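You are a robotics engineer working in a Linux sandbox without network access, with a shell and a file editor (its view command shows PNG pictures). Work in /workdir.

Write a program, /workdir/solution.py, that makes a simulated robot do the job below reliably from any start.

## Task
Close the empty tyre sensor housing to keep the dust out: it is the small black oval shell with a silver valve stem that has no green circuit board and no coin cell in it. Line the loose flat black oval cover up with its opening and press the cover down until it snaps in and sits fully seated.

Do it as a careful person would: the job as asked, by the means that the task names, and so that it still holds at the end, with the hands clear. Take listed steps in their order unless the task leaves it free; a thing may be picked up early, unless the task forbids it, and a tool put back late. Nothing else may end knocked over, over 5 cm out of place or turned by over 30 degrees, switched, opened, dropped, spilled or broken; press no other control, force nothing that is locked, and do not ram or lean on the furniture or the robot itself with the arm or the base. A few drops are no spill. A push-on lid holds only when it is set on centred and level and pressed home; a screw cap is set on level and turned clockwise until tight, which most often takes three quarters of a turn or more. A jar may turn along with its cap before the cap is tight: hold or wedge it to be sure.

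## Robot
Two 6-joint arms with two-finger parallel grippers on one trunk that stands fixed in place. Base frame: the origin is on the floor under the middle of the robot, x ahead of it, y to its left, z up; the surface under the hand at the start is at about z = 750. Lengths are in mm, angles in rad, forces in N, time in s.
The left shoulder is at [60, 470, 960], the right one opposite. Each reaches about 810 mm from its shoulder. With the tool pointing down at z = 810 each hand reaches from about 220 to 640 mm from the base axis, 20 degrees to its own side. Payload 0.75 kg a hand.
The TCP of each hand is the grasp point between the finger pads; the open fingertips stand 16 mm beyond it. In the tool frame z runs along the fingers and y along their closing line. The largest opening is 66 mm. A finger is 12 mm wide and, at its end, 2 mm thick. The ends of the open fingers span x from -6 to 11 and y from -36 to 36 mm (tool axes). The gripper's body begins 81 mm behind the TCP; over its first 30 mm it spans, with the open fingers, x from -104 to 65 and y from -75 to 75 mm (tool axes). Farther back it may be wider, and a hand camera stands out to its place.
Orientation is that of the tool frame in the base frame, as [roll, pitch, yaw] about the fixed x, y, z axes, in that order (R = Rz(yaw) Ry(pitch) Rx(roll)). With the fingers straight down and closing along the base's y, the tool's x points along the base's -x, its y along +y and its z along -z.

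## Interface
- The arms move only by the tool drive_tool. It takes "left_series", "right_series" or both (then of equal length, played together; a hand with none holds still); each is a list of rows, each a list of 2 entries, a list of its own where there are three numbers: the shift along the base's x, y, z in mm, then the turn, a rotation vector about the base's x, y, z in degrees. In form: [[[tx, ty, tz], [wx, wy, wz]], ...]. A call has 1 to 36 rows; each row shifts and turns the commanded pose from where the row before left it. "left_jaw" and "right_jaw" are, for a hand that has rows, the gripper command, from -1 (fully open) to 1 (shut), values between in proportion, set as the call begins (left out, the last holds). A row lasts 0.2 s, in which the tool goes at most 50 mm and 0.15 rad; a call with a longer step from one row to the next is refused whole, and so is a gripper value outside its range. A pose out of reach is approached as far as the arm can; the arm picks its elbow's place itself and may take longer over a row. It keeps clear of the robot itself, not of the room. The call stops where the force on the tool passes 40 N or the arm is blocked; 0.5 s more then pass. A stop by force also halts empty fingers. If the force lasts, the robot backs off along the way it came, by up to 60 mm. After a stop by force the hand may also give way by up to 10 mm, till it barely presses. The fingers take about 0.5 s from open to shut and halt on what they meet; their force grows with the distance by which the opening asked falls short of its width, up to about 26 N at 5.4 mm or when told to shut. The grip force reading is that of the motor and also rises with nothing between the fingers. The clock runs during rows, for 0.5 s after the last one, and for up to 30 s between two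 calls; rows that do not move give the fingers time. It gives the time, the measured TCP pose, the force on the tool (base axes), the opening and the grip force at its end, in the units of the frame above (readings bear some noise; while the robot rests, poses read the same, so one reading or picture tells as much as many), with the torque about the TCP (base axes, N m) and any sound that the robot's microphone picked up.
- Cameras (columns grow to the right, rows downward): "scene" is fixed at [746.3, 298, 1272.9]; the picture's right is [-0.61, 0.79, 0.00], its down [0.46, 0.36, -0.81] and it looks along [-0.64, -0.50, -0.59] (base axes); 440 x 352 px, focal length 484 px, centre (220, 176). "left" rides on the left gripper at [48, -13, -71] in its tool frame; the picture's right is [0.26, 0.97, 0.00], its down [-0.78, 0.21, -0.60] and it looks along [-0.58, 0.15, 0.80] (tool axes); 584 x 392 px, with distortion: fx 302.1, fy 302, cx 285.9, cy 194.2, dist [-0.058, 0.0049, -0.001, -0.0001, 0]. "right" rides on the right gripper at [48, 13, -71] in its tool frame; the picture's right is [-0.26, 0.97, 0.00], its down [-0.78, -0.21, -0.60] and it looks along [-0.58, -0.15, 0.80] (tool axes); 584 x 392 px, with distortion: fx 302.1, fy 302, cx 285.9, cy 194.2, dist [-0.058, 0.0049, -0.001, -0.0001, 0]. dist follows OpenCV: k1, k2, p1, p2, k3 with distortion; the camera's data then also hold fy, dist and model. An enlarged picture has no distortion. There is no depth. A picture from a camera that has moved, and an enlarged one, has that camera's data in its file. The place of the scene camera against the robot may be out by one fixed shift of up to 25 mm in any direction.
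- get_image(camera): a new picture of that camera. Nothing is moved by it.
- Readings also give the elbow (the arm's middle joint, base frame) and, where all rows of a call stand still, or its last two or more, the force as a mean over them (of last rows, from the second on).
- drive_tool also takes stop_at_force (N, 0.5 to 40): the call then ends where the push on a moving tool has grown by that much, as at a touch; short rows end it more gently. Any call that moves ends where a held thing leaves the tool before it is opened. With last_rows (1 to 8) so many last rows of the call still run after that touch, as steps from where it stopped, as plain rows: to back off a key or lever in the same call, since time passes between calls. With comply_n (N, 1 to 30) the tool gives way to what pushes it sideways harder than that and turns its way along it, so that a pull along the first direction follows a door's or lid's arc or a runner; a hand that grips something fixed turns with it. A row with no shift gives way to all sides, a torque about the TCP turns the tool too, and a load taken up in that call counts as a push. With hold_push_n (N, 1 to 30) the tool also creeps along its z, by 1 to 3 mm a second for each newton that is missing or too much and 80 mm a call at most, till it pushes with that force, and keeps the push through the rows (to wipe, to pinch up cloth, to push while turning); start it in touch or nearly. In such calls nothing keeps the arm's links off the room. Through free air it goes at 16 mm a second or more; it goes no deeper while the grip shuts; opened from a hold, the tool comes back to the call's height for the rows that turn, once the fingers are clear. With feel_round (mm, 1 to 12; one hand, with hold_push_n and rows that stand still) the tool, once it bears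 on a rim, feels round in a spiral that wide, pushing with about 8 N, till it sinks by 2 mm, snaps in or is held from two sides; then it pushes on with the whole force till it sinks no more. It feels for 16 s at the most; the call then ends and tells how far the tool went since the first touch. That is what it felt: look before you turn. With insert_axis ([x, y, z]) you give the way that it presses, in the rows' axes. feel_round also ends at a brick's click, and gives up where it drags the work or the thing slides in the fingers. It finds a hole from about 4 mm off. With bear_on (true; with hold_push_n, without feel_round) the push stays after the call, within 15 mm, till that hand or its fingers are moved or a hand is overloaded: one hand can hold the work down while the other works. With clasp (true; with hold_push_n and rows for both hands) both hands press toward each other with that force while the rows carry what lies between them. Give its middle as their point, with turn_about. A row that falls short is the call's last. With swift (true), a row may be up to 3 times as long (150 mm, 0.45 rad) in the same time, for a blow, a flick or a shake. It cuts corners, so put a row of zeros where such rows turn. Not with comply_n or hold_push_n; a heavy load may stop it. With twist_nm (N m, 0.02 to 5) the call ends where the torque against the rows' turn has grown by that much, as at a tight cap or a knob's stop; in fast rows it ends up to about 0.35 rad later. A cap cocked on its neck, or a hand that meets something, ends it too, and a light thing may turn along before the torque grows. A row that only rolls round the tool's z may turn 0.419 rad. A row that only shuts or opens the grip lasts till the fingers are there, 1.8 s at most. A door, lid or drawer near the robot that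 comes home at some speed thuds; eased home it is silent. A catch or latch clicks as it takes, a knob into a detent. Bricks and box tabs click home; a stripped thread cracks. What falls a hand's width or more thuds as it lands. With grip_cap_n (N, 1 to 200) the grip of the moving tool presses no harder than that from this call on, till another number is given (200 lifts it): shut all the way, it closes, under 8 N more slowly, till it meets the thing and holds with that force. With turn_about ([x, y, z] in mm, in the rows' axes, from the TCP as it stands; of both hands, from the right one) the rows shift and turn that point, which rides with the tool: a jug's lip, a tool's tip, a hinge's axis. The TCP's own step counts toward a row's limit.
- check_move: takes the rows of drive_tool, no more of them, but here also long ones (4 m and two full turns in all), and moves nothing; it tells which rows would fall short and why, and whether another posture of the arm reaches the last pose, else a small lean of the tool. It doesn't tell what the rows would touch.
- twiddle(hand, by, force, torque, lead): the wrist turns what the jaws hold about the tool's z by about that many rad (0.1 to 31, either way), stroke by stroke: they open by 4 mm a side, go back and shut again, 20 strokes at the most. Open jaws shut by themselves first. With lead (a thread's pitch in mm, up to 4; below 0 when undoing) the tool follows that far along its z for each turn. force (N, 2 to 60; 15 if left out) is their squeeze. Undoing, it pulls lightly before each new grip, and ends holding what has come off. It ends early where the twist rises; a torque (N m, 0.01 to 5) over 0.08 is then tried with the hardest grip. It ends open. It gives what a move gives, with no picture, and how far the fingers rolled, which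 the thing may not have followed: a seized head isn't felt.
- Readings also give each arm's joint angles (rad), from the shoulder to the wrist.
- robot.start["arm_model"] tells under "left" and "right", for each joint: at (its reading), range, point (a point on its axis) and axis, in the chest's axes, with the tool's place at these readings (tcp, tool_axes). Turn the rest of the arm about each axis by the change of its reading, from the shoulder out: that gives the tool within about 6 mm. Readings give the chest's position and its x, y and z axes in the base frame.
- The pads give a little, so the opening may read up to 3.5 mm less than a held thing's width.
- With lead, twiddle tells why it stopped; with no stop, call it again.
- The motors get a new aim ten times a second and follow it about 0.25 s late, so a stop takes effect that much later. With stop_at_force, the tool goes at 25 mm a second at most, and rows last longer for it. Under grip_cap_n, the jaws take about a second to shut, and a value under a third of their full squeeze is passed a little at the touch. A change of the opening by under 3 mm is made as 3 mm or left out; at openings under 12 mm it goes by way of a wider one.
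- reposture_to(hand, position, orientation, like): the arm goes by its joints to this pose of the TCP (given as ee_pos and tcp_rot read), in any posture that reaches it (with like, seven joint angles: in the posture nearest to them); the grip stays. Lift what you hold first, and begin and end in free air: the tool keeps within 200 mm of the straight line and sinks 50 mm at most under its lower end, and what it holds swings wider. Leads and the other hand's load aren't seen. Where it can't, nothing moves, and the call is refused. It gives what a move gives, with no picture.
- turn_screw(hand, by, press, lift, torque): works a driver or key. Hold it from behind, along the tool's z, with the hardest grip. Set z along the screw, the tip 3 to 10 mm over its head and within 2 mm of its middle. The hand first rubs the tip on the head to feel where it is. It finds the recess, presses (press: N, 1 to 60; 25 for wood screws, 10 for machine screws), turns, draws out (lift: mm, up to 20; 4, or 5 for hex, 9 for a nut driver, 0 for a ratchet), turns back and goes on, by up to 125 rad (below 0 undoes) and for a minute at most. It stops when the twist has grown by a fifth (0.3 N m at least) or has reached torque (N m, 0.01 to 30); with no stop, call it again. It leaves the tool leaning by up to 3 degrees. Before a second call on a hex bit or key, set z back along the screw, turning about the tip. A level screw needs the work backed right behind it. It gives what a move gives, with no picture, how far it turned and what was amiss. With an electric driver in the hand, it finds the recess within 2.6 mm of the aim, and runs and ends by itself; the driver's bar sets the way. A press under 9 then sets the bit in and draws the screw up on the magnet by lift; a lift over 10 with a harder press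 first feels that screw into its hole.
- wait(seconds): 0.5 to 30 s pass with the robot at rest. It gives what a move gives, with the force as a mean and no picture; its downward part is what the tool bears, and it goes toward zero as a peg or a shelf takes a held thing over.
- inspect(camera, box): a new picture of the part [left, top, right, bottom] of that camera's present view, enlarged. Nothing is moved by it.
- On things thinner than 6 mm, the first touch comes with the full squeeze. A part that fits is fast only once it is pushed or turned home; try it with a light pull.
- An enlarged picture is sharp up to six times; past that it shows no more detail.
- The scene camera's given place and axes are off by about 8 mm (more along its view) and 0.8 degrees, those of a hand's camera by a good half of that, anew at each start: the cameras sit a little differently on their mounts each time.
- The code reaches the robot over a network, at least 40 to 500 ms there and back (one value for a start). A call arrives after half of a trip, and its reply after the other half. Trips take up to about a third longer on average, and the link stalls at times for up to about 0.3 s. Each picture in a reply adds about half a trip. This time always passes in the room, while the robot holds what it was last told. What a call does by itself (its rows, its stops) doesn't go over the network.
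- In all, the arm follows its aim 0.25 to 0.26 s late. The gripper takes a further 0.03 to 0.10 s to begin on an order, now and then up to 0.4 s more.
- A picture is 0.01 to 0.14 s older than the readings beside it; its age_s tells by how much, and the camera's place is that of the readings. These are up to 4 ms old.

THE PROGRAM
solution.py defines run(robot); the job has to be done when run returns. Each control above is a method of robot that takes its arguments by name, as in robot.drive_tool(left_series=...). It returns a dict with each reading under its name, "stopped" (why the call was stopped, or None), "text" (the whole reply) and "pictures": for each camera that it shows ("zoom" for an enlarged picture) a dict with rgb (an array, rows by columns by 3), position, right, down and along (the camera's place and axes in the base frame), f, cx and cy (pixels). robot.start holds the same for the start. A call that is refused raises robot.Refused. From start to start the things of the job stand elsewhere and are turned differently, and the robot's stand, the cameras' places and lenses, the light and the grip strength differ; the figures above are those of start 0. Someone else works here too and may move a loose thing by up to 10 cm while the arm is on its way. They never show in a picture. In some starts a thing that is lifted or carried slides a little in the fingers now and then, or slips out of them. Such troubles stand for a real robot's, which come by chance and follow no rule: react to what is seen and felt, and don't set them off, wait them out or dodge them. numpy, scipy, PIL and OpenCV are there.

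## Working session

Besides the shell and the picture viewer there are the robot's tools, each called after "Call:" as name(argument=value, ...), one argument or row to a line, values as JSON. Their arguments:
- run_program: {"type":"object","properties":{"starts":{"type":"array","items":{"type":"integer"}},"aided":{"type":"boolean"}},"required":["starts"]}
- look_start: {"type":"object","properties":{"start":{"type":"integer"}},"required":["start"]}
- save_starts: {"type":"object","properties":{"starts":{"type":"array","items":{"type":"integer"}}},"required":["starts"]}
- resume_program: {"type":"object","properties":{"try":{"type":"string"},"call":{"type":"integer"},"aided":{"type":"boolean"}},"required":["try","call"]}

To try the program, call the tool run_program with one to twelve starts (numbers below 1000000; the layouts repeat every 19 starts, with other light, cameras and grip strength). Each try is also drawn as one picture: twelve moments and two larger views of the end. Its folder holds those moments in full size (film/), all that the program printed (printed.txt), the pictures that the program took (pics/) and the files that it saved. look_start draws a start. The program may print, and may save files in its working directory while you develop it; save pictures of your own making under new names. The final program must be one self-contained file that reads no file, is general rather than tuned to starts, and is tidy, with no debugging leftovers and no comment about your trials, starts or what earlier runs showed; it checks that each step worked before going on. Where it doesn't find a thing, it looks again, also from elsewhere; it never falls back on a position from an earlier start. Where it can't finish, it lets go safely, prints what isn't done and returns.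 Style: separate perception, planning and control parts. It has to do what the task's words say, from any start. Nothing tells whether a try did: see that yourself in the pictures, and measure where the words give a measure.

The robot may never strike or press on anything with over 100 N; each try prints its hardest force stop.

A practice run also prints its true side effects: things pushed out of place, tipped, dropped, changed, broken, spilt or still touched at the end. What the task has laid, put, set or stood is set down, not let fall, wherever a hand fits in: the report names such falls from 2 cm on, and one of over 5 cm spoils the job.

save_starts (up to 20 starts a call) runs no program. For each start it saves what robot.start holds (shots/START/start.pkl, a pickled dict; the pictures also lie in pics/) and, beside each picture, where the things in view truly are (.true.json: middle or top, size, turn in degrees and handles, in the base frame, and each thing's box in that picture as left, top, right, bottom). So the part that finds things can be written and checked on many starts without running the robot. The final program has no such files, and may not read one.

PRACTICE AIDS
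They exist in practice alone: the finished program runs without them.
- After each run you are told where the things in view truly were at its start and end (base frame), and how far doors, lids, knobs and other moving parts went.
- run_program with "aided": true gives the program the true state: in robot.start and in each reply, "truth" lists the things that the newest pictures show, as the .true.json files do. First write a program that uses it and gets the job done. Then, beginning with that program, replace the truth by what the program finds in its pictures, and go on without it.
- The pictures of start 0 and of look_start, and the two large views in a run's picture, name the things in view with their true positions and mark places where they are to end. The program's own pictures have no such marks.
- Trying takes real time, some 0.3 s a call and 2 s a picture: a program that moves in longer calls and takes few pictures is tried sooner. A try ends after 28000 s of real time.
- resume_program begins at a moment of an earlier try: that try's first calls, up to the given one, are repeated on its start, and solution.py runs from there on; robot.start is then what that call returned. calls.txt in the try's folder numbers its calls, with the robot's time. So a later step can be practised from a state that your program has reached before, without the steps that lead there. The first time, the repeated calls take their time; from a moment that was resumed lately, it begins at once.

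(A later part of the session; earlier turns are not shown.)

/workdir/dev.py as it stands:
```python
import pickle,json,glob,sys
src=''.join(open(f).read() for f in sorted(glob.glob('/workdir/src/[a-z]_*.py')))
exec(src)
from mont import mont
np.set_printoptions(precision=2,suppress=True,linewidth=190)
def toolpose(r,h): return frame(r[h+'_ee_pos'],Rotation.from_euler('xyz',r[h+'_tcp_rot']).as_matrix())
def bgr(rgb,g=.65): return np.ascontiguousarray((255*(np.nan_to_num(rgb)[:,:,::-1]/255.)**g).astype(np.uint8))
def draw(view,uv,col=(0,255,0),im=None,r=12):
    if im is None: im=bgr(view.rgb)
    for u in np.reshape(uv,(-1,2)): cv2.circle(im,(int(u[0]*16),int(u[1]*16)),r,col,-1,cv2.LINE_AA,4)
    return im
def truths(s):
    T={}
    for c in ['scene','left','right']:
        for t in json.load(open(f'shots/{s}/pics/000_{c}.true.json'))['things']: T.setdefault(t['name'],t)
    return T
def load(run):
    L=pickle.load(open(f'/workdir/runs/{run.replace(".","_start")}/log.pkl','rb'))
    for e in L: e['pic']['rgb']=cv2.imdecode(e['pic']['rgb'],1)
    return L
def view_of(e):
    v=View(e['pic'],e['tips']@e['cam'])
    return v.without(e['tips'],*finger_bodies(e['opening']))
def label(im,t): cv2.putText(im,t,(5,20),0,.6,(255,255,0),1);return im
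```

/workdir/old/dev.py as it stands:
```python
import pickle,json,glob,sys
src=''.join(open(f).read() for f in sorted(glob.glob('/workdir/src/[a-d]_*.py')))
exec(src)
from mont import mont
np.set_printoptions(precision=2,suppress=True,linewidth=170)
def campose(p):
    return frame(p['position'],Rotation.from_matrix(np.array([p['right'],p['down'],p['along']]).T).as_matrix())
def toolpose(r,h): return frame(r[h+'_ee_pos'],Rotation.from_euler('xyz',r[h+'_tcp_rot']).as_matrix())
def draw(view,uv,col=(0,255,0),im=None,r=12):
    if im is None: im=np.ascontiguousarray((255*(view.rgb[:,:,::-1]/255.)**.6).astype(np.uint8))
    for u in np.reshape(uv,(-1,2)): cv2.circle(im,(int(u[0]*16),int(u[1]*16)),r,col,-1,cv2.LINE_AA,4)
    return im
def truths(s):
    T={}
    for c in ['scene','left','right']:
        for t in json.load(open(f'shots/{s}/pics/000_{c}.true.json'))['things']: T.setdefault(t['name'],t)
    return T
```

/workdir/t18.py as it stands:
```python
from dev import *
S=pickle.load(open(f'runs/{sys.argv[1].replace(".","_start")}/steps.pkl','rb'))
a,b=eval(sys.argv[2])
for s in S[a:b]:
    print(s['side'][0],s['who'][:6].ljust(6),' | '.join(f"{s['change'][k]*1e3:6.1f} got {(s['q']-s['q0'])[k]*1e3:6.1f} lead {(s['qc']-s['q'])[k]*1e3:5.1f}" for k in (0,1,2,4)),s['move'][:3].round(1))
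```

```bash
cd /workdir; grep -c . runs/031_start22/dbg.txt; grep settle runs/031_start22/dbg.txt | cut -c1-16 | tr '\n' ' '; python3 t18.py 031.22 0,0;  python3 - <<'EOF'
import pickle
S=pickle.load(open('/workdir/runs/031_start22/steps.pkl','rb'));print([i for i,s in enumerate(S) if s['who']=='travel'],len(S))
EOF
python3 t18.py 031.22 55,120
```

```text
34
    settle True      settle True      settle False     settle True      settle False     settle False     settle False     settle False     settle False     settle True      settle True      settle False     settle False     settle False     settle True      settle False     settle False     settle False     settle False     settle False [0, 1, 2, 3, 31, 32, 66, 67, 68, 69, 99, 100] 136
l nudge     1.4 got    0.5 lead   4.6 |   -1.7 got   -1.5 lead -41.0 |   -3.6 got   -1.1 lead -37.0 |   -1.0 got   -1.6 lead  11.9 [ 0.3 -0.8  1.2]
l nudge     1.1 got    0.1 lead   5.3 |    0.0 got   -2.1 lead -21.8 |   -3.7 got    1.5 lead -41.5 |    1.1 got   -1.1 lead  19.8 [-0.2 -0.3  0.8]
l nudge     0.9 got   -0.4 lead   6.3 |    0.0 got    3.2 lead -25.6 |   -1.5 got  -14.5 lead -27.0 |   -0.7 got    5.5 lead   7.6 [ 1.2 -1.5  2.5]
l nudge     1.2 got    2.2 lead   4.9 |    1.7 got    0.3 lead  -6.2 |    1.8 got   11.8 lead -26.8 |    1.6 got   -4.7 lead  21.0 [-1.8  1.  -3.7]
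l nudge    -0.3 got   -0.3 lead   1.2 |   -1.4 got    1.1 lead -43.2 |   -2.0 got  -25.3 lead -14.6 |    0.7 got   15.5 lead   3.4 [ 1.7 -2.   6.9]
l relax     0.0 got    0.0 lead   3.2 |    0.0 got   -1.1 lead -24.3 |    0.0 got   -4.8 lead -16.0 |    0.0 got    0.7 lead   5.4 [ 0.4 -1.1  2.1]
l nudge    -4.6 got   -3.0 lead  -0.4 |    4.3 got   -1.2 lead  -2.2 |    6.3 got   31.3 lead -35.5 |    2.9 got   -8.8 lead  20.3 [-1.3  5.9 -8.6]
l nudge    -2.2 got   -0.9 lead  -1.2 |   -2.2 got   -1.9 lead -38.1 |   -4.4 got    2.0 lead -40.9 |   -1.9 got   -5.1 lead  14.0 [ 0.9 -0.4  0.5]
l nudge    -1.5 got   -1.0 lead  -1.4 |   -2.0 got   -1.6 lead -38.4 |   -3.4 got   -1.7 lead -40.7 |   -0.0 got   -1.2 lead  17.1 [ 0.8 -0.5  1.4]
l nudge    -0.9 got   -0.7 lead  -1.5 |    0.0 got   -1.3 lead -20.0 |   -3.4 got   -3.7 lead -39.9 |    2.0 got    2.9 lead  18.9 [ 0.7 -0.   1.9]
l relax     0.0 got   -0.5 lead   1.1 |    0.0 got    0.7 lead -21.0 |    0.0 got   -1.3 lead -31.6 |    0.0 got    3.0 lead  13.2 [-0.6  0.1  0. ]
l travel    0.0 got   -0.2 lead   1.2 |  -10.5 got  -19.7 lead -28.6 |  -71.5 got  -50.5 lead -59.9 |   81.9 got   67.4 lead  31.6 [-0.2  0.6 26.6]
l travel -502.0 got -505.3 lead   2.4 | -1396.8 got -1396.9 lead -31.2 | 1687.1 got 1646.8 lead   5.3 | -286.0 got -275.4 lead  10.5 [-140.8  374.8  102.5]
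r travel  445.0 got  440.3 lead   2.1 |  983.7 got  992.1 lead  -5.5 | -987.4 got -992.4 lead  -6.4 |   28.9 got   32.7 lead  -3.0 [117.7 287.8 -69. ]
r travel    4.6 got    3.4 lead   2.0 |   66.4 got   72.8 lead  -9.3 |   87.5 got   86.5 lead   7.1 | -161.1 got -158.6 lead -10.4 [ -1.9   0.1 -60.2]
r nudge     2.0 got    4.7 lead  -1.1 |   -3.5 got   -1.6 lead -43.3 |   -3.7 got   -2.3 lead  -8.6 |   -0.1 got   -2.6 lead  -4.5 [0.2 1.8 1.4]
r nudge    -0.4 got   -0.2 lead  -4.5 |   -2.4 got   -0.5 lead -44.6 |   -1.6 got   -0.9 lead  -8.9 |    1.5 got   -0.1 lead  -0.2 [0.1 0.4 0.5]
r nudge    -0.4 got    0.2 lead  -5.0 |   -1.9 got   -0.1 lead -45.9 |   -1.0 got   -4.6 lead  -5.0 |    1.7 got    4.7 lead  -3.7 [0.3 0.5 1.3]
r nudge    -0.6 got   -2.9 lead  -2.6 |    0.0 got   -0.2 lead -28.1 |    0.0 got    1.2 lead  -0.3 |    1.2 got   -0.8 lead  -0.7 [ 0.1 -0.4 -0.2]
r relax     0.0 got   -0.5 lead  -0.7 |    0.0 got    0.5 lead -28.6 |    0.0 got    1.7 lead  -1.6 |    0.0 got   -1.4 lead  -3.0 [ 0.1 -0.5 -0.7]
r nudge     0.0 got   -0.0 lead  -0.9 |   -6.4 got   -4.4 lead -47.5 |    5.1 got    5.8 lead   5.1 |    3.3 got    3.5 lead  -0.6 [-1.8 -1.3  0.6]
r nudge     0.0 got   -0.6 lead  -0.3 |   -3.3 got   -7.6 lead -42.7 |    1.2 got    7.4 lead  -0.9 |   -0.4 got   -1.7 lead  -3.5 [-0.2 -1.4  1.7]
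r nudge     0.7 got    2.5 lead  -0.3 |    1.3 got   -0.4 lead  -8.2 |   -2.2 got   -1.1 lead -14.2 |   -2.2 got   -6.0 lead  -1.8 [0.8 1.6 0.5]
r nudge     0.0 got   -0.8 lead  -1.0 |    0.8 got    1.1 lead  -9.0 |    0.0 got   -3.1 lead  -3.7 |    0.9 got    9.8 lead  -5.9 [-0.7 -1.   0.3]
r nudge     0.0 got   -0.6 lead  -0.6 |    1.3 got   -0.3 lead  -7.2 |    0.0 got    0.2 lead  -4.9 |   -3.8 got   -8.3 lead  -4.7 [0.6 1.8 0.1]
r nudge     0.0 got    0.7 lead  -1.5 |    0.9 got    0.3 lead  -7.2 |    1.2 got    2.0 lead   1.4 |    1.1 got    4.8 lead  -3.7 [-0.4 -2.  -0.7]
r relax     0.0 got   -0.5 lead  -0.8 |    0.0 got   -0.1 lead -24.3 |    0.0 got    0.9 lead  -6.3 |    0.0 got   -2.0 lead  -3.6 [-0.3  0.4 -0.2]
r nudge    -3.1 got   -6.2 lead   0.2 |    6.6 got    1.1 lead  -1.8 |   -6.4 got   -6.0 lead -13.4 |   -4.1 got   -6.5 lead  -4.8 [4.4 0.7 1.1]
r nudge     1.4 got    1.6 lead   3.0 |    5.5 got    2.6 lead  -0.6 |   -1.4 got   -2.2 lead -12.5 |    0.7 got    0.3 lead  -0.1 [-0.3  0.7 -0.7]
r nudge     0.5 got    0.4 lead   3.2 |    3.6 got    6.9 lead  -4.7 |    0.0 got   -0.7 lead  -5.1 |    0.9 got    3.3 lead  -2.0 [-0.8 -1.2 -3.2]
r nudge     0.0 got    0.3 lead   0.8 |    0.0 got   -0.3 lead -20.4 |   -2.7 got   -4.3 lead -10.7 |    2.2 got    3.3 lead  -2.0 [0.6 0.6 1.3]
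r nudge     0.7 got    1.4 lead   2.2 |    0.0 got   -0.0 lead -20.5 |    1.0 got    1.9 lead   1.9 |   -0.7 got   -3.6 lead  -4.0 [-0.7  0.7 -0.5]
r nudge    -0.7 got   -0.5 lead  -1.8 |    0.0 got   -0.1 lead -20.4 |    0.0 got    1.3 lead  -6.1 |    1.3 got   -1.2 lead   2.8 [ 0.1 -0.3 -0.3]
r relax     0.0 got    0.1 lead   0.1 |    0.0 got    0.2 lead -20.6 |    0.0 got   -0.4 lead  -5.2 |    0.0 got    1.0 lead  -1.9 [ 0.  -0.1 -0. ]
r nudge    -0.9 got    0.6 lead  -3.4 |   -3.3 got   -0.3 lead -40.6 |    0.0 got   -0.6 lead  -4.8 |    3.9 got    6.0 lead  -0.8 [-0.8 -0.7  0.3]
r nudge    -1.5 got   -3.0 lead  -1.4 |   -2.8 got   -0.7 lead -41.8 |    0.0 got    1.2 lead  -6.1 |   -0.3 got   -3.0 lead  -1.5 [ 0.8 -0.2  0. ]
r nudge     0.4 got    0.5 lead   2.0 |   -2.8 got    0.2 lead -44.2 |    0.0 got   -2.3 lead  -3.5 |    0.8 got    7.9 lead  -5.9 [-0.4 -0.9  0.5]
r nudge     0.3 got    0.8 lead   1.6 |   -1.4 got   -2.0 lead -42.7 |   -1.1 got   -8.9 lead  -3.4 |   -1.9 got   -2.8 lead  -8.3 [2.  3.4 3.4]
r nudge    -0.3 got    0.2 lead  -2.4 |    0.0 got   -0.2 lead -25.7 |    6.3 got   13.8 lead   0.8 |    0.1 got   -4.9 lead  -0.4 [-2.3 -2.8 -3.7]
r nudge    -0.4 got   -0.4 lead  -2.6 |   -1.3 got    0.2 lead -44.2 |   -2.1 got   -8.0 lead  -5.0 |    0.7 got    4.8 lead  -4.1 [1.  1.4 2.1]
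r relax     0.0 got   -0.4 lead  -0.2 |    0.0 got   -1.4 lead -25.3 |    0.0 got   -1.4 lead   1.6 |    0.0 got   -2.1 lead  -2.8 [0.8 0.8 1.1]
r nudge     3.7 got    3.4 lead   2.1 |    0.0 got    0.6 lead -26.4 |    5.1 got    5.8 lead   7.4 |   -0.3 got    2.3 lead  -6.7 [-2.8 -1.  -1.9]
r nudge     1.4 got    0.3 lead   3.0 |    0.0 got   -0.4 lead -25.8 |    0.0 got    3.2 lead  -2.6 |   -1.8 got   -6.9 lead  -3.1 [-0.4  0.9 -0.7]
r relax     0.0 got    0.3 lead   0.4 |    0.0 got   -0.3 lead -25.7 |    0.0 got    0.8 lead  -2.4 |    0.0 got   -0.6 lead  -1.1 [-0.2  0.  -0.1]
r travel   43.8 got   42.9 lead   3.4 |  318.9 got  336.6 lead -26.5 | -796.6 got -825.3 lead  19.5 |  479.2 got  493.1 lead -12.1 [35.2 79.8 58. ]
r travel    0.9 got    0.9 lead   3.1 |    2.6 got   12.6 lead -28.8 |  190.1 got  200.1 lead   4.9 | -195.6 got -201.1 lead  -8.4 [ -3.7  -2.6 -67. ]
r nudge    -0.3 got    0.9 lead  -1.9 |  -11.2 got  -14.6 lead -56.4 |   -4.6 got   -5.6 lead  -5.2 |    2.8 got    3.2 lead  -4.5 [1.6 2.2 9.9]
r nudge    -0.5 got   -0.9 lead  -1.3 |    0.0 got    0.1 lead -40.6 |    0.7 got    5.4 lead   3.8 |   -0.8 got   -7.4 lead  -3.1 [ 0.9 -0.5 -1.7]
r nudge     0.3 got    1.5 lead   1.4 |   -1.5 got   -0.6 lead -58.4 |   -1.0 got   -4.0 lead  -5.9 |    2.8 got    3.1 lead  -0.0 [-1.2  1.5  1.5]
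r nudge    -1.2 got    0.2 lead  -3.6 |    0.0 got   -3.0 lead -38.1 |    0.0 got   10.2 lead -10.0 |    2.3 got   -5.2 lead   7.5 [-0.1 -1.4 -1.3]
r nudge    -1.1 got   -0.1 lead  -4.2 |    0.0 got   -0.9 lead -38.1 |   -3.3 got    0.1 lead -17.2 |    2.0 got    0.8 lead   6.5 [ 0.  -0.1  0.5]
r nudge    -1.0 got   -0.2 lead  -4.7 |    0.0 got    0.6 lead -39.0 |   -2.0 got   -6.8 lead -11.4 |    0.2 got    1.2 lead   2.6 [0.9 1.1 1.7]
r relax     0.0 got    0.1 lead  -2.5 |    0.0 got    1.1 lead -39.9 |    0.0 got   -3.0 lead  -2.8 |    0.0 got    2.0 lead   0.4 [0.1 0.2 0.3]
r nudge    -3.3 got   -3.0 lead  -4.8 |    1.7 got   -0.4 lead -20.5 |    0.9 got    2.8 lead   1.4 |    2.2 got    8.8 lead  -2.6 [-0.6 -2.7 -0.6]
r nudge    -1.4 got   -3.4 lead  -2.7 |    2.8 got   -0.4 lead -17.9 |   -2.9 got   -2.3 lead -12.7 |   -3.4 got   -6.7 lead  -3.3 [2.9 0.4 0.9]
r nudge     1.2 got    0.8 lead   1.2 |    2.6 got   -1.5 lead -14.8 |    0.0 got   -1.2 lead  -4.3 |    1.0 got    5.5 lead  -2.9 [-0.8 -0.2  1.2]
r nudge     0.7 got    1.4 lead   0.3 |    4.3 got    1.6 lead -13.4 |    0.0 got   -2.8 lead  -1.9 |   -2.5 got   -2.2 lead  -7.8 [ 0.1  1.1 -0.1]
r nudge    -0.3 got   -0.3 lead  -3.3 |    3.5 got    0.6 lead -11.2 |    1.1 got    3.6 lead   1.8 |    0.3 got   -4.2 lead   0.6 [ 0.1 -0.2 -1.4]
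r nudge     0.0 got    0.3 lead  -1.8 |    2.2 got    1.0 lead -10.9 |    0.0 got   -0.2 lead  -4.2 |    2.0 got    7.1 lead  -3.6 [-1.2 -1.1 -0.5]
r relax     0.0 got   -0.1 lead  -1.6 |    0.0 got    0.0 lead -28.3 |    0.0 got   -1.4 lead  -2.9 |    0.0 got   -0.2 lead  -4.9 [0.1 0.4 0.4]
r nudge     4.2 got    3.6 lead   1.0 |    2.5 got    3.5 lead -12.2 |   -2.3 got   -6.7 lead  -5.9 |   -1.7 got   -3.2 lead  -6.4 [-0.4  2.8 -0. ]
r nudge     1.5 got    1.3 lead   1.0 |    0.0 got   -1.9 lead -27.1 |    2.6 got    3.9 lead   5.5 |    1.3 got    4.3 lead  -3.9 [-1.7 -0.9 -0.1]
r nudge     0.5 got   -0.1 lead   1.6 |    2.1 got    9.5 lead -18.1 |   -1.6 got  -18.4 lead   8.7 |   -1.2 got    3.1 lead -13.3 [ 1.6  2.3 -0. ]
r nudge     0.6 got    0.7 lead   1.3 |   -1.0 got    0.8 lead -51.7 |    4.4 got    1.7 lead  18.5 |    4.0 got   12.0 lead -14.0 [-2.  -2.4 -1. ]
r nudge     0.0 got   -0.3 lead  -0.3 |    0.0 got   -1.3 lead -32.9 |    0.0 got    7.5 lead   3.3 |   -3.1 got  -16.6 lead  -4.2 [ 1.   1.5 -1.5]
```

```bash
cd /workdir && ls && wc -l src/*.py && cat mk.sh && cat src/a_geom.py
```

```text
dev.py
ed.py
m1.py
m2.py
m3.py
m4.py
m5.py
m6.py
m7.py
m8.py
mk.sh
mont.py
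old
pics
runs
sh.py
shots
solution.py
speck.py
specks.npy
src
start0
t1.py
t10.py
t11.py
t12.py
t13.py
t14.py
t15.py
t16.py
t17.py
t18.py
t2.py
t3.py
t4.py
t5.py
t6.py
t7.py
t8.py
t9.py
v
x1.py
x2.py
x3.py
x4.py
xlib.py
  131 src/a_geom.py
  331 src/b_vision.py
   84 src/c_plan.py
  227 src/d_arm.py
  299 src/e_job.py
 1072 total
#!/bin/bash
cat src/[a-z]_*.py "$@" > solution.py
"""Closes the empty tyre sensor housing with the loose cover. Lengths are in mm, angles in degrees."""

import copy
from collections import namedtuple

import cv2
import numpy as np
from scipy.spatial import cKDTree
from scipy.spatial.transform import Rotation

# ---------------------------------------------------------------- geometry

X, Y, Z = np.eye(3)


def frame(position=(0, 0, 0), rotation=None):
    """A rigid transform as a 4 x 4 matrix."""
    result = np.eye(4)
    result[:3, 3] = position
    if rotation is not None:
        result[:3, :3] = rotation
    return result


def turn(axis, degrees):
    return frame(rotation=Rotation.from_rotvec(axis * degrees, degrees=True).as_matrix())


def shift(x=0.0, y=0.0, z=0.0):
    return frame((x, y, z))


def inverse(pose):
    return frame(-pose[:3, :3].T @ pose[:3, 3], pose[:3, :3].T)


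def apply(pose, points):
    return np.asarray(points) @ pose[:3, :3].T + pose[:3, 3]


def from_vector(vector):
    """A transform from a shift and a rotation vector."""
    return frame(vector[:3], cv2.Rodrigues(np.radians(vector[3:]))[0])


def to_vector(pose):
    return np.r_[pose[:3, 3], Rotation.from_matrix(pose[:3, :3]).as_rotvec(degrees=True)]


def difference(target, current):
    """The shift and turn along the base axes from one pose to another."""
    return to_vector(frame(target[:3, 3] - current[:3, 3], target[:3, :3] @ current[:3, :3].T))


def heading(pose):
    return np.degrees(np.arctan2(pose[1, 0], pose[0, 0]))


def upright(x, y, z, degrees):
    return shift(x, y, z) @ turn(Z, degrees)


def level(pose):
    return upright(*pose[:3, 3], heading(pose))


def span(first, second):
    """The level distance between two poses."""
    return np.hypot(*(first[:2, 3] - second[:2, 3]))


def oval(length, width, radius, height=0.0):
    """Points round a level rectangle with rounded corners."""
    angle = np.linspace(0, np.pi / 2, 12)
    corner = np.c_[length / 2 - radius * (1 - np.cos(angle)), width / 2 - radius * (1 - np.sin(angle))]
    ring = np.vstack([corner, corner[::-1] * [-1, 1], -corner, corner[::-1] * [1, -1]])
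    return np.c_[ring, np.full(len(ring), height)]


def oval_distance(points, length, width, radius):
    """How far points lie outside such a rectangle (negative inside), seen from above."""
    beyond = np.abs(points[..., :2]) - [length / 2 - radius, width / 2 - radius]
    return np.linalg.norm(np.maximum(beyond, 0), axis=-1) + np.minimum(beyond.max(axis=-1), 0) - radius


def grid(half_x, half_y, step):
    """Points of a level raster round the origin; columns run along x and rows along y."""
    x, y = np.meshgrid(np.arange(-half_x, half_x + step / 2, step), np.arange(-half_y, half_y + step / 2, step))
    return np.dstack([x, y, np.zeros_like(x, float)])


# ---------------------------------------------------------------- the parts and the gripper

# A part's frame lies in the middle of its top, with x along its length and z up. Its outline is a
# rounded rectangle: length, width and corner radius. The housing's valve stem points along -y.
Part = namedtuple("Part", "name outline height")
COVER = Part("cover", (65.0, 27.8, 11.1), 2.5)
HOUSING = Part("housing", (66.8, 29.7, 12.0), 10.7)
STEM = np.array([(x, y, z) for x in (-8, 8) for y in (-55, -14) for z in (-8, 15)], float)
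TABLE_HEIGHT = 750.0

# The light specks on the housing's rim and on its floor. They show in light and shade, where its black outline doesn't.
SPECKS = np.array([
    (-31.1, -7.7, 0.0), (-30.0, -9.4, 0.1), (-28.1, -11.6, -0.1), (-20.6, -13.6, 0.1), (-18.1, -13.4, 0.0),
    (-16.9, -14.0, 0.1), (3.2, -13.7, 0.6), (16.9, -13.8, 0.7), (21.8, -13.7, 0.8), (24.8, -13.4, 0.2),
    (26.3, -12.3, 0.1), (28.6, -10.3, 0.3), (29.4, -10.5, -0.3), (31.5, -8.0, 0.1), (30.4, -7.6, 0.6),
    (31.7, -6.0, 0.6), (31.8, -4.2, 0.6), (32.0, -0.1, 0.3), (32.3, 1.6, 0.2), (32.6, 4.1, -0.2), (30.4, 7.4, 0.4),
    (31.5, 7.9, 0.0), (30.7, 9.3, 0.3), (29.2, 9.3, 0.4), (29.3, 10.8, 0.6), (27.3, 11.1, 0.5), (26.9, 12.2, 0.7),
    (25.1, 13.0, 0.5), (23.1, 13.2, 0.3), (22.0, 13.9, 0.4), (13.9, 13.3, 0.2), (10.7, 13.7, 0.1), (4.7, 13.2, 0.1),
    (-0.2, 13.7, 0.1), (-7.3, 13.7, 0.0), (-21.6, 13.6, -0.1), (-23.7, 13.7, 0.3), (-25.4, 12.3, 0.4),
    (-28.4, 11.0, 0.3), (-29.5, 9.1, 0.3), (-31.1, 6.4, 0.2),
    (-24.9, -9.6, -7.8), (-22.7, -6.8, -8.0), (-21.3, 7.6, -8.1), (-21.1, 0.6, -7.8), (-17.0, 1.7, -8.3),
    (-17.0, -2.4, -8.0), (-16.6, 4.8, -8.1), (-15.5, 1.8, -8.2), (-15.5, -8.4, -8.2), (-13.7, -8.1, -8.2),
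    (-11.7, 9.2, -8.0), (-11.4, -1.2, -7.9), (-10.9, -5.3, -8.0), (-10.6, 4.8, -8.1), (-10.1, 0.5, -8.0),
    (-9.5, -0.7, -8.0), (-9.4, -3.4, -8.1), (-8.7, -9.4, -8.0), (-7.3, -7.0, -8.2), (-6.7, -0.4, -8.0),
    (-6.2, 2.3, -8.0), (-5.8, -10.2, -7.9), (-4.0, -4.1, -8.0), (-3.7, 0.7, -8.2), (-3.5, 7.9, -8.0),
    (-2.8, -6.3, -8.1), (-2.3, 9.7, -8.0), (-2.0, -0.9, -8.0), (-1.8, -4.6, -8.2), (-1.3, 0.6, -8.1),
    (-0.4, -5.5, -8.1), (0.3, -11.1, -8.2), (2.1, 10.6, -8.0), (2.2, -3.3, -8.0), (2.5, -0.7, -8.1), (3.2, 1.3, -8.0),
    (3.9, 6.4, -8.0), (5.3, 5.1, -8.1), (5.7, -3.2, -8.2), (6.2, 10.1, -8.1), (6.3, 5.7, -8.2), (6.6, -0.1, -8.0),
    (8.3, -8.5, -8.2), (8.4, 4.3, -8.1), (8.4, 9.8, -8.1), (9.2, -0.7, -8.1),
])

# The frame between the fingertips, in the tool frame: z up along the fingers, x toward the camera.
TIPS = shift(5.5, 0, 16) @ turn(X, 180)
FULL_OPENING = 66.0


def hull_of(part, margin=0.0):
    """The corners of a part's convex body, grown by a margin."""
    outline = np.add(part.outline, [2 * margin, 2 * margin, margin])
    return np.vstack([oval(*outline), oval(*outline, -1.5 if part is COVER else -part.height)])
```

```bash
cd /workdir && cat src/d_arm.py
```

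```text
# ---------------------------------------------------------------- control

JOINTS = [0, 1, 3, 4, 5, 6]
STILL = [[0.0, 0.0, 0.0], [0.0, 0.0, 0.0]]


class Setback(Exception):
    """A step didn't work, so the job has to begin anew from what can be seen."""


class Linkage:
    """The kinematics of one arm."""

    def __init__(self, start, side):
        model = start["arm_model"][side]
        chest = frame(start["chest position"], np.array(start["chest axes"]).T)
        self.rest = np.array(model["at"])[JOINTS]
        self.points = apply(chest, np.array(model["point"])[JOINTS])
        self.axes = np.array(model["axis"])[JOINTS] @ chest[:3, :3].T
        self.axes /= np.linalg.norm(self.axes, axis=1, keepdims=True)
        rotation = Rotation.from_matrix(chest[:3, :3] @ np.array(model["tool_axes"]).T).as_matrix()
        self.tool = frame(apply(chest, model["tcp"]), rotation)

    def forward(self, joints):
        """The tool's pose, and how it shifts and turns for each rad of each joint."""
        pose, axes, points = frame(), [], []
        for axis, point, angle in zip(self.axes, self.points, joints - self.rest):
            axes.append(pose[:3, :3] @ axis)
            points.append(apply(pose, point))
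            rotation = cv2.Rodrigues(axis * angle)[0]
            pose = pose @ frame(point - rotation @ point, rotation)
        pose = pose @ self.tool
        return pose, np.vstack([np.cross(axes, pose[:3, 3] - np.array(points)).T, np.degrees(axes).T])

    def joints_for(self, pose, joints):
        """The joint angles near `joints` that come closest to a pose."""
        weights = np.array([1, 1, 1, 3.5, 3.5, 3.5])
        for _ in range(60):
            reached, jacobian = self.forward(joints)
            error, jacobian = difference(pose, reached) * weights, jacobian * weights[:, None]
            if np.abs(error).max() < 1e-3:
                break
            step = np.linalg.solve(jacobian.T @ jacobian + 4 * np.eye(6), jacobian.T @ error)
            joints = joints + step * min(1.0, 0.4 / np.abs(step).max())
        return joints


class Arm:
    """Moves one hand to poses of the frame between its fingertips, in spite of sag and friction."""

    # How far each joint's command has to lead before the joint moves, how far it sags (rad), and its N mm per rad.
    FRICTION = np.array([2, 17, 7, 2, 3, 2]) * 1e-3
    SAG = np.array([0, -24, -8, 0, 0, 0]) * 1e-3
    STIFFNESS = np.array([43, 220, 260, 20, 37, 10]) * 1e3

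    def __init__(self, robot, side):
        self.robot, self.side = robot, side
        self.linkage = Linkage(robot.start, side)
        self.shoulder = frame(self.linkage.points[1])
        self.skew = frame()
        self.bias = self.SAG.copy()
        self.read(robot.start)
        self.command = self.tool

    def read(self, reply):
        self.reply = reply
        rotation = Rotation.from_euler("xyz", reply[self.side + "_tcp_rot"]).as_matrix()
        self.tool = frame(reply[self.side + "_ee_pos"], rotation)
        self.opening = reply[self.side + "_opening"]
        self.joints = self.linkage.joints_for(self.tool, np.array(reply[self.side + "_joint angles"])[JOINTS])

    @property
    def tips(self):
        """The pose of the fingertips; `skew` is how far the hand is truly turned from its reading."""
        read = self.tool @ TIPS
        return frame(read[:3, 3], self.skew[:3, :3] @ read[:3, :3])

    def tool_for(self, tips):
        return frame(tips[:3, 3], self.skew[:3, :3].T @ tips[:3, :3]) @ inverse(TIPS)

    def level_by(self, pose, weight):
        """Correct the skew by the measured pose of a thing that lies level; gives its pose afterwards."""
        seen = inverse(self.tips) @ pose
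        self.skew = from_vector(weight * difference(level(pose), pose)) @ self.skew
        return level(self.tips @ seen)

    def anchor(self):
        """Make the commanded pose known exactly, with the hand staying about where it is. Only in free air."""
        self.command = self.linkage.forward(self.joints + self.bias)[0]
        orientation = Rotation.from_matrix(self.command[:3, :3]).as_euler("xyz")
        self.read(self.robot.reposture_to(hand=self.side, position=list(self.command[:3, 3]),
                                          orientation=list(orientation), like=self.reply[self.side + "_joint angles"]))

    def jacobian(self):
        """How the fingertips shift and turn for each rad of each joint."""
        jacobian = self.linkage.forward(self.joints)[1]
        jacobian[:3] += np.cross(np.radians(jacobian[3:]).T, self.tips[:3, 3] - self.tool[:3, 3]).T
        return jacobian

    def drive(self, rows, opening=None, **options):
        options[self.side + "_series"] = rows
        if opening is not None:
            options[self.side + "_jaw"] = float(np.clip(1 - 2 * opening / FULL_OPENING, -1, 1))
        self.read(self.robot.drive_tool(**options))
        if self.reply["stopped"]:
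            self.command = self.tool
            raise Setback(f"the {self.side} arm {self.reply['stopped']}")

    def glide(self, commands, opening=None):
        """Take the commanded pose along straight lines through the given poses."""
        rows = []
        for command in commands:
            step = difference(command, self.command)
            count = int(np.ceil(max(np.linalg.norm(step[:3]) / 40, np.linalg.norm(step[3:]) / 8, 1)))
            rows += [[list(step[:3] / count), list(step[3:] / count)]] * count
            self.command = command
        rows.append(STILL)
        for first in range(0, len(rows), 36):
            self.drive(rows[first:first + 36], opening)

    def push_joints(self, change, opening=None):
        """Turn the joints by `change`, leading each through its friction, and learn from the outcome."""
        goal = self.joints + change
        lead = self.bias + self.FRICTION * np.clip(change / np.array([0.3, 0.3, 0.3, 1, 1, 1]) * 1e3, -1, 1)
        way = [goal] if np.abs(change).max() < 0.02 else [self.joints, goal]
        if abs(change[5]) > 2:
            way.insert(1, goal - change / 2)
        self.glide([self.linkage.forward(joints + lead)[0] for joints in way], opening)
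        self.bias += np.clip(0.7 * (goal - self.joints), -0.01, 0.01)

    def change_for(self, tips):
        """How the joints have to turn to reach a pose, with the wrist's roll kept inside its range."""
        goal = self.linkage.joints_for(self.tool_for(tips), self.joints)
        goal[5] = (goal[5] + np.pi) % (2 * np.pi) - np.pi
        return goal - self.joints

    def travel(self, tips, opening=None):
        """Go to within a few mm of a pose."""
        self.push_joints(self.change_for(tips), opening)
        if np.linalg.norm(difference(tips, self.tips)[:3]) > 20:
            raise Setback(f"the {self.side} arm fell short")

    def nudge(self, tips):
        """One small step toward a pose, which spares the sticky large joints where it can."""
        weights = np.array([10, 10, 4, 2.6, 2.6, 9])
        error, jacobian = difference(tips, self.tips), self.jacobian()
        used = np.ones(6, bool)
        for joint, least in ((1, 1e-3), (2, 0.8e-3), (0, 0.3e-3), (0, 0)):
            slope = jacobian * weights[:, None] * used
            change = np.linalg.solve(slope.T @ slope + 1e4 * np.eye(6), slope.T @ (weights * error))
            used[joint] &= abs(change[joint]) >= least
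        self.push_joints(0.8 * change)

    def settle(self, tips, sideways, height, degrees, tries=12):
        """Nudge until the pose is met within the given tolerances; tells whether it was."""
        for attempt in range(tries + 1):
            error = difference(tips, self.tips)
            if np.hypot(*error[:2]) < sideways and abs(error[2]) < height and np.abs(error[3:]).max() < degrees:
                return True
            if attempt < tries:
                self.nudge(tips)
        return False

    def relax(self):
        """Take the lead off the joints, so that they don't creep on."""
        self.push_joints(np.zeros(6))

    def grip(self, opening, force=200):
        self.drive([STILL], opening, grip_cap_n=force)
        self.drive([STILL] * 2)

    def touch(self, slide=(0, 0, 0)):
        """Creep along the fingers until they bear lightly on something, while sliding by the given way."""
        rows = int(np.clip(np.linalg.norm(slide) / 4, 5, 18))
        self.drive([[list(np.divide(slide, rows)), STILL[1]]] * rows + [STILL] * 5, hold_push_n=3)
        self.command = self.linkage.forward(self.joints + self.bias + self.FRICTION * Y[[0, 1, 0, 0, 0, 0]] + self.strain(3))[0]

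    def land(self):
        """Sink onto what lies 5 to 15 mm below. A short move down sets the joints' friction that way first."""
        self.travel(shift(z=-3) @ self.tips)
        self.touch()

    def strain(self, force):
        """How far the joints' commands have to lead for the fingertips to press straight down with a force."""
        return -force * self.jacobian()[2] / self.STIFFNESS

    def press_harder(self, force):
        """Add to the force with which the fingertips bear down, without dragging them sideways."""
        commanded = self.linkage.joints_for(self.command, self.joints)
        self.glide([self.linkage.forward(commanded + self.strain(force))[0]])

    def withdraw(self, height):
        """Rise from a touch or a stop, after which the commanded pose is only roughly known."""
        bias = self.bias.copy()
        self.push_joints(self.change_for(shift(z=height) @ self.tips))
        self.bias = bias
        self.anchor()


class Hand(Arm):
    """An arm together with its camera; `held` is the cover's pose between the fingertips while they hold it."""

    def __init__(self, robot, side):
        super().__init__(robot, side)
        self.start_picture = robot.start["pictures"][side]
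        self.mount = inverse(self.tips) @ camera_pose(self.start_picture)
        self.held = None

    def picture(self):
        return self.robot.get_image(camera=self.side)["pictures"][self.side]

    def view(self, picture):
        return View(picture, self.tips @ self.mount).without(self.tips, *finger_bodies(self.opening))

    def past_cover(self, view):
        """A view with the held cover, if any, masked out."""
        return view if self.held is None else view.without(self.tips @ self.held, hull_of(COVER, 0.3))

    def close_up(self, margin, *poses):
        """An enlarged view of the parts at these poses and of `margin` round them."""
        whole = View(self.start_picture, self.tips @ self.mount)
        outline = oval(*np.add(HOUSING.outline, [2 * margin, 2 * margin, margin]))
        pixels = np.vstack([whole.project(pose, outline) for pose in poses])
        box = np.r_[np.clip(pixels.min(axis=0), 0, whole.size - 30), np.clip(pixels.max(axis=0), 30, whole.size)]
        return self.view(self.robot.inspect(camera=self.side, box=[int(side) for side in box])["pictures"]["zoom"])
```

```bash
cd /workdir && cat src/e_job.py
```

```text
# ---------------------------------------------------------------- the job

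class Job:
    """The steps of the job; one hand works at a time while the other is parked."""

    LOOKOUTS = [(250, 110), (360, 120), (300, 20), (400, 220), (220, 220)]

    def __init__(self, robot):
        self.hands = [Hand(robot, "left"), Hand(robot, "right")]
        self.hand = self.hands[0]
        self.poses = {}
        self.rim = None

    # ---- moving between places

    def prepare(self):
        for hand in self.hands:
            hand.anchor()
            self.park(hand)
            hand.mount = locate_camera([hand.start_picture, hand.picture()], hand.mount, hand.opening)

    def rise(self, hand):
        height = TABLE_HEIGHT + TRANSIT_HEIGHT - hand.tips[2, 3]
        if height > 15:
            hand.travel(leaning(shift(z=height) @ hand.tips, hand.shoulder))

    def park(self, hand):
        self.rise(hand)
        hand.skew = frame()
        hand.travel(upright(250, np.copysign(380, hand.shoulder[1, 3]), 950, 180), FULL_OPENING)

    def use(self, hand):
        if hand is not self.hand:
            self.park(self.hand)
        self.hand = hand

    # ---- looking

    def scan(self, wanted):
        """Look for the wanted parts from where the hand is; gives those that are still missing."""
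        hand, missing = self.hand, list(wanted)
        view = hand.past_cover(hand.view(hand.picture()))
        for guess in search_ovals(view, shift(440, 0, TABLE_HEIGHT + 6), (200, 340), range(0, 180, 12), 2.0, 5):
            view = hand.past_cover(hand.close_up(30, guess))
            for part in missing:
                pose = LOCATE[part](view, guess @ shift(z=part.height - 6), 14)
                if pose is not None:
                    self.poses[part] = level(pose)
                    missing.remove(part)
                    break
            if not missing:
                break
        return missing

    def survey(self):
        """Find the empty housing and the loose cover, from as many lookouts as it takes."""
        missing = [HOUSING, COVER]
        for x, y in self.LOOKOUTS:
            for hand in self.hands:
                self.use(hand)
                self.rise(hand)
                hand.skew = frame()
                hand.travel(upright(x, np.copysign(y, hand.shoulder[1, 3]), 980, 180), FULL_OPENING)
                missing = self.scan(missing)
                if not missing:
                    return
        raise Setback(f"the {missing[0].name} was not found")

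    def sight(self, part, reach):
        """Measure a part from where the hand is and level the hand by it; gives the part's pose as this hand takes it."""
        hand = self.hand
        view = hand.past_cover(hand.close_up(reach + 5, self.poses[part]))
        pose = LOCATE[part](view, self.poses[part], reach)
        if pose is None:
            raise Setback(f"the {part.name} is not where it was")
        if part is HOUSING and hand.held is None:
            self.rim = learn_rim(view, pose)
        self.poses[part] = hand.level_by(pose, 1.0 if part is HOUSING or reach > 20 else 0.5)
        return facing(self.poses[part], hand.shoulder)

    def overlook(self, part):
        """Go over a part with the empty hand and measure it from there."""
        hand = self.hand
        self.rise(hand)
        hand.skew = frame()
        above = facing(self.poses[part], hand.shoulder) @ shift(45, 0, TRANSIT_HEIGHT - part.height)
        hand.travel(leaning(above, hand.shoulder), FULL_OPENING)
        return self.sight(part, 40)

    # ---- handling the cover

    def pick_up(self):
        hand = self.hand
        cover = self.overlook(COVER)
        if overreach(cover, hand.shoulder) > 12:
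            raise Setback("the cover is out of reach")
        for height, reach in ((45, 15), (20, 8)):
            hand.travel(cover @ shift(GRIP_PLACE, 0, height), 39)
            cover = self.sight(COVER, reach)
        for _ in range(3):
            hand.settle(cover @ shift(GRIP_PLACE, 0, 7), 0.7, 1.5, 0.7)
            cover = self.sight(COVER, 4)
            if span(hand.tips, cover @ shift(GRIP_PLACE)) < 1.5:
                break
        hand.land()
        self.take(self.sight(COVER, 4))

    def take(self, cover):
        """Shut the fingers on the cover, gently at first so that it doesn't tip up, and lift it."""
        hand = self.hand
        for _ in range(3):
            hand.grip(0, 7)
            if hand.opening < COVER.outline[1] + 0.5:
                break
        if abs(hand.opening - COVER.outline[1] + 0.5) > 1.5:
            hand.grip(39, 7)
            raise Setback("the fingers missed the cover")
        hand.grip(0)
        hand.held = shift((inverse(hand.tips) @ cover)[0, 3], 0, 2)
        hand.withdraw(TABLE_HEIGHT + CARRY_HEIGHT - 8 - hand.tips[2, 3])
        self.measure_hold()

    def measure_hold(self):
        """Find how the cover sits in the fingers."""
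        hand = self.hand
        pose = hand.tips @ hand.held
        pose, share = fit_cover(hand.close_up(10, pose), pose, [3, 0.5, 1, 1.5, 5, 2], (5, 3, 1.5, 0.7, 0.5))
        if share < 0.75:
            raise Setback("the cover sits badly in the fingers")
        hand.held = inverse(hand.tips) @ pose

    def has_slid(self, view):
        """Whether the held cover's free end, which has the table behind it, has moved in the picture."""
        pose = self.hand.tips @ self.hand.held
        clear = view.without(self.poses[HOUSING], hull_of(HOUSING, 1), STEM)
        found, share = fit_cover(clear, pose, [1, 0.3, 0.3, 0.3, 2, 0.5], (3, 1.5, 0.5))
        moved = np.linalg.norm(view.project(found, -32 * X) - view.project(pose, -32 * X)) / view.scale(pose)
        note('   slid',round(moved,2),share)
        return share < 0.6 or moved > 0.4

    def carry(self, goal):
        """Take the held cover to carrying height over a pose."""
        hand = self.hand
        above = goal @ inverse(hand.held)
        above[2, 3] = TABLE_HEIGHT + CARRY_HEIGHT
        for pose in carry_path(hand.tips, above):
            hand.travel(leaning(pose, hand.shoulder))

    def put_down(self, shoulders):
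        """Lay the held cover on a free spot that these arms reach."""
        hand, housing = self.hand, self.poses[HOUSING]
        spot = facing(free_spot([housing], shoulders, hand.tips), hand.shoulder)
        self.carry(spot)
        self.measure_hold()
        hand.travel(spot @ shift(z=14) @ inverse(hand.held))
        hand.land()
        self.poses[COVER] = level(hand.tips @ hand.held)
        hand.held = None
        hand.grip(40)
        hand.withdraw(CARRY_HEIGHT)

    # ---- closing the housing

    def draw_nearer(self):
        """Draw the housing within reach with the fingertips on its floor."""
        hand = self.hand
        housing = self.overlook(HOUSING)
        for height, reach in ((55, 15), (25, 8)):
            hand.travel(leaning(housing @ shift(z=-8), hand.shoulder) @ shift(z=height + 8), 40)
            housing = self.sight(HOUSING, reach)
        hand.grip(0)
        hand.settle(leaning(housing @ shift(z=-8), hand.shoulder) @ shift(z=13), 1.0, 1.5, 1.5)
        hand.land()
        way = drawn(housing, hand.shoulder)[:3, 3] - housing[:3, 3]
        hand.touch(way)
        self.poses[HOUSING] = shift(*way) @ self.poses[HOUSING]
        hand.withdraw(CARRY_HEIGHT)
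        hand.grip(40)
        self.sight(HOUSING, 30)

    def opening(self):
        """The housing's pose, end for end if need be so that it points the same way as the hand."""
        housing = self.poses[HOUSING]
        return housing if housing[:3, 0] @ self.hand.tips[:3, 0] > 0 else housing @ turn(Z, 180)

    def hover(self, ahead, gap):
        """The pose of the fingertips with the held cover `gap` over the rim and `ahead` of the opening."""
        return leaning(hovering(self.opening() @ shift(-ahead), self.hand.held, gap), self.hand.shoulder)

    def follow(self, view, reach):
        pose = follow_rim(view, self.rim, self.poses[HOUSING], reach)
        if pose is None:
            raise Setback("the housing is not where it was")
        self.poses[HOUSING] = pose

    def watch(self, reach):
        """Follow the housing past the held cover's end; tells whether the cover still sits as it did."""
        hand = self.hand
        view = hand.close_up(reach + 3, self.poses[HOUSING], hand.tips @ hand.held)
        if self.has_slid(view):
            return False
        self.follow(hand.past_cover(view), reach)
        return True

    def descend(self):
        """From over the housing, line the cover up just over the opening; tells whether it stayed put in the fingers."""
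        hand = self.hand
        for ahead, gap, reach in ((12, 16, 7), (0, 10, 5)):
            hand.travel(self.hover(ahead, gap))
            if not self.watch(reach):
                return False
        for gap in (6, 4, 4, 4, 4, 4, 4, 4):
            hand.settle(self.hover(0, gap), 0.25, 0.9, 0.35, 6)
            hand.relax()
            if not self.watch(2):
                return False
            along, across = misalignment(hand.tips @ hand.held, self.opening())
            note('   misalignment',along,across)
            if along < 0.4 and across < 0.3 and abs(hand.tips[2, 3] - self.hover(0, 4)[2, 3]) < 1.5:
                return True
        raise Setback("the cover would not line up")

    def line_up(self):
        """Carry the held cover to the housing and line it up."""
        hand = self.hand
        self.carry(facing(self.poses[HOUSING], hand.shoulder) @ shift(-35))
        self.sight(HOUSING, 30)
        for _ in range(4):
            hand.travel(self.hover(28, 20))
            if self.has_slid(hand.close_up(10, hand.tips @ hand.held)):
                self.measure_hold()
                hand.travel(self.hover(28, 20))
            self.sight(HOUSING, 10)
            if self.descend():
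                return
            hand.travel(self.hover(0, 20))
        raise Setback("the cover keeps sliding in the fingers")

    def release(self):
        hand = self.hand
        hand.held = None
        hand.grip(39)

    def inspect(self, height):
        """The pose of the cover that lies on the housing, against the opening."""
        hand = self.hand
        view = hand.close_up(7, self.poses[HOUSING])
        cover, share = fit_cover(view, self.opening() @ shift(z=height), [2, 2, 0.1, 0.2, 0.2, 3], (3, 1.5, 0.7, 0.5))
        self.follow(view.without(cover, hull_of(COVER, 0.2)), 2)
        note('   INSPECT',to_vector(inverse(self.opening())@cover),share)
        return inverse(self.opening()) @ cover

    def press(self):
        """Press on the cover's middle with the shut fingers, harder by steps, until it snaps."""
        hand = self.hand
        middle = self.opening()
        hand.travel(shift(z=10) @ hand.tips)
        hand.travel(leaning(middle @ shift(z=18), hand.shoulder), 0)
        hand.settle(leaning(middle @ shift(z=11), hand.shoulder), 0.7, 1.5, 1.0)
        hand.land()
        added = 0
        while added < 24 and "snap" not in hand.reply["text"]:
            hand.press_harder(3)
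            added += 3
        snapped = "snap" in hand.reply["text"]
        hand.press_harder(3)
        hand.press_harder(-added - 3)
        hand.withdraw(15)
        return snapped

    def close_housing(self):
        self.survey()
        closer = min(self.hands, key=lambda hand: closing_effort(self.poses[HOUSING], self.poses[COVER], hand.shoulder))
        if overreach(self.poses[HOUSING], closer.shoulder) > 0:
            self.use(closer)
            self.draw_nearer()
        if overreach(self.poses[COVER], closer.shoulder) > 0:
            self.use(min(self.hands, key=lambda hand: overreach(self.poses[COVER], hand.shoulder)))
            self.pick_up()
            self.put_down([hand.shoulder for hand in self.hands])
        self.use(closer)
        self.overlook(HOUSING)
        self.pick_up()
        self.line_up()
        self.release()
        self.inspect(2.6)
        print(self.press())
        self.hand.travel(self.opening() @ shift(GRIP_PLACE, 0, 12), 45)
        self.inspect(1.5)

    def recover(self):
        """Get the hand clear after a setback, and lay the cover down if it is still held."""
        hand = self.hand
        hand.withdraw(max(TABLE_HEIGHT + CARRY_HEIGHT - hand.tips[2, 3], 5))
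        if hand.held is not None and hand.opening > 20:
            self.put_down([hand.shoulder])
        hand.held = None
```

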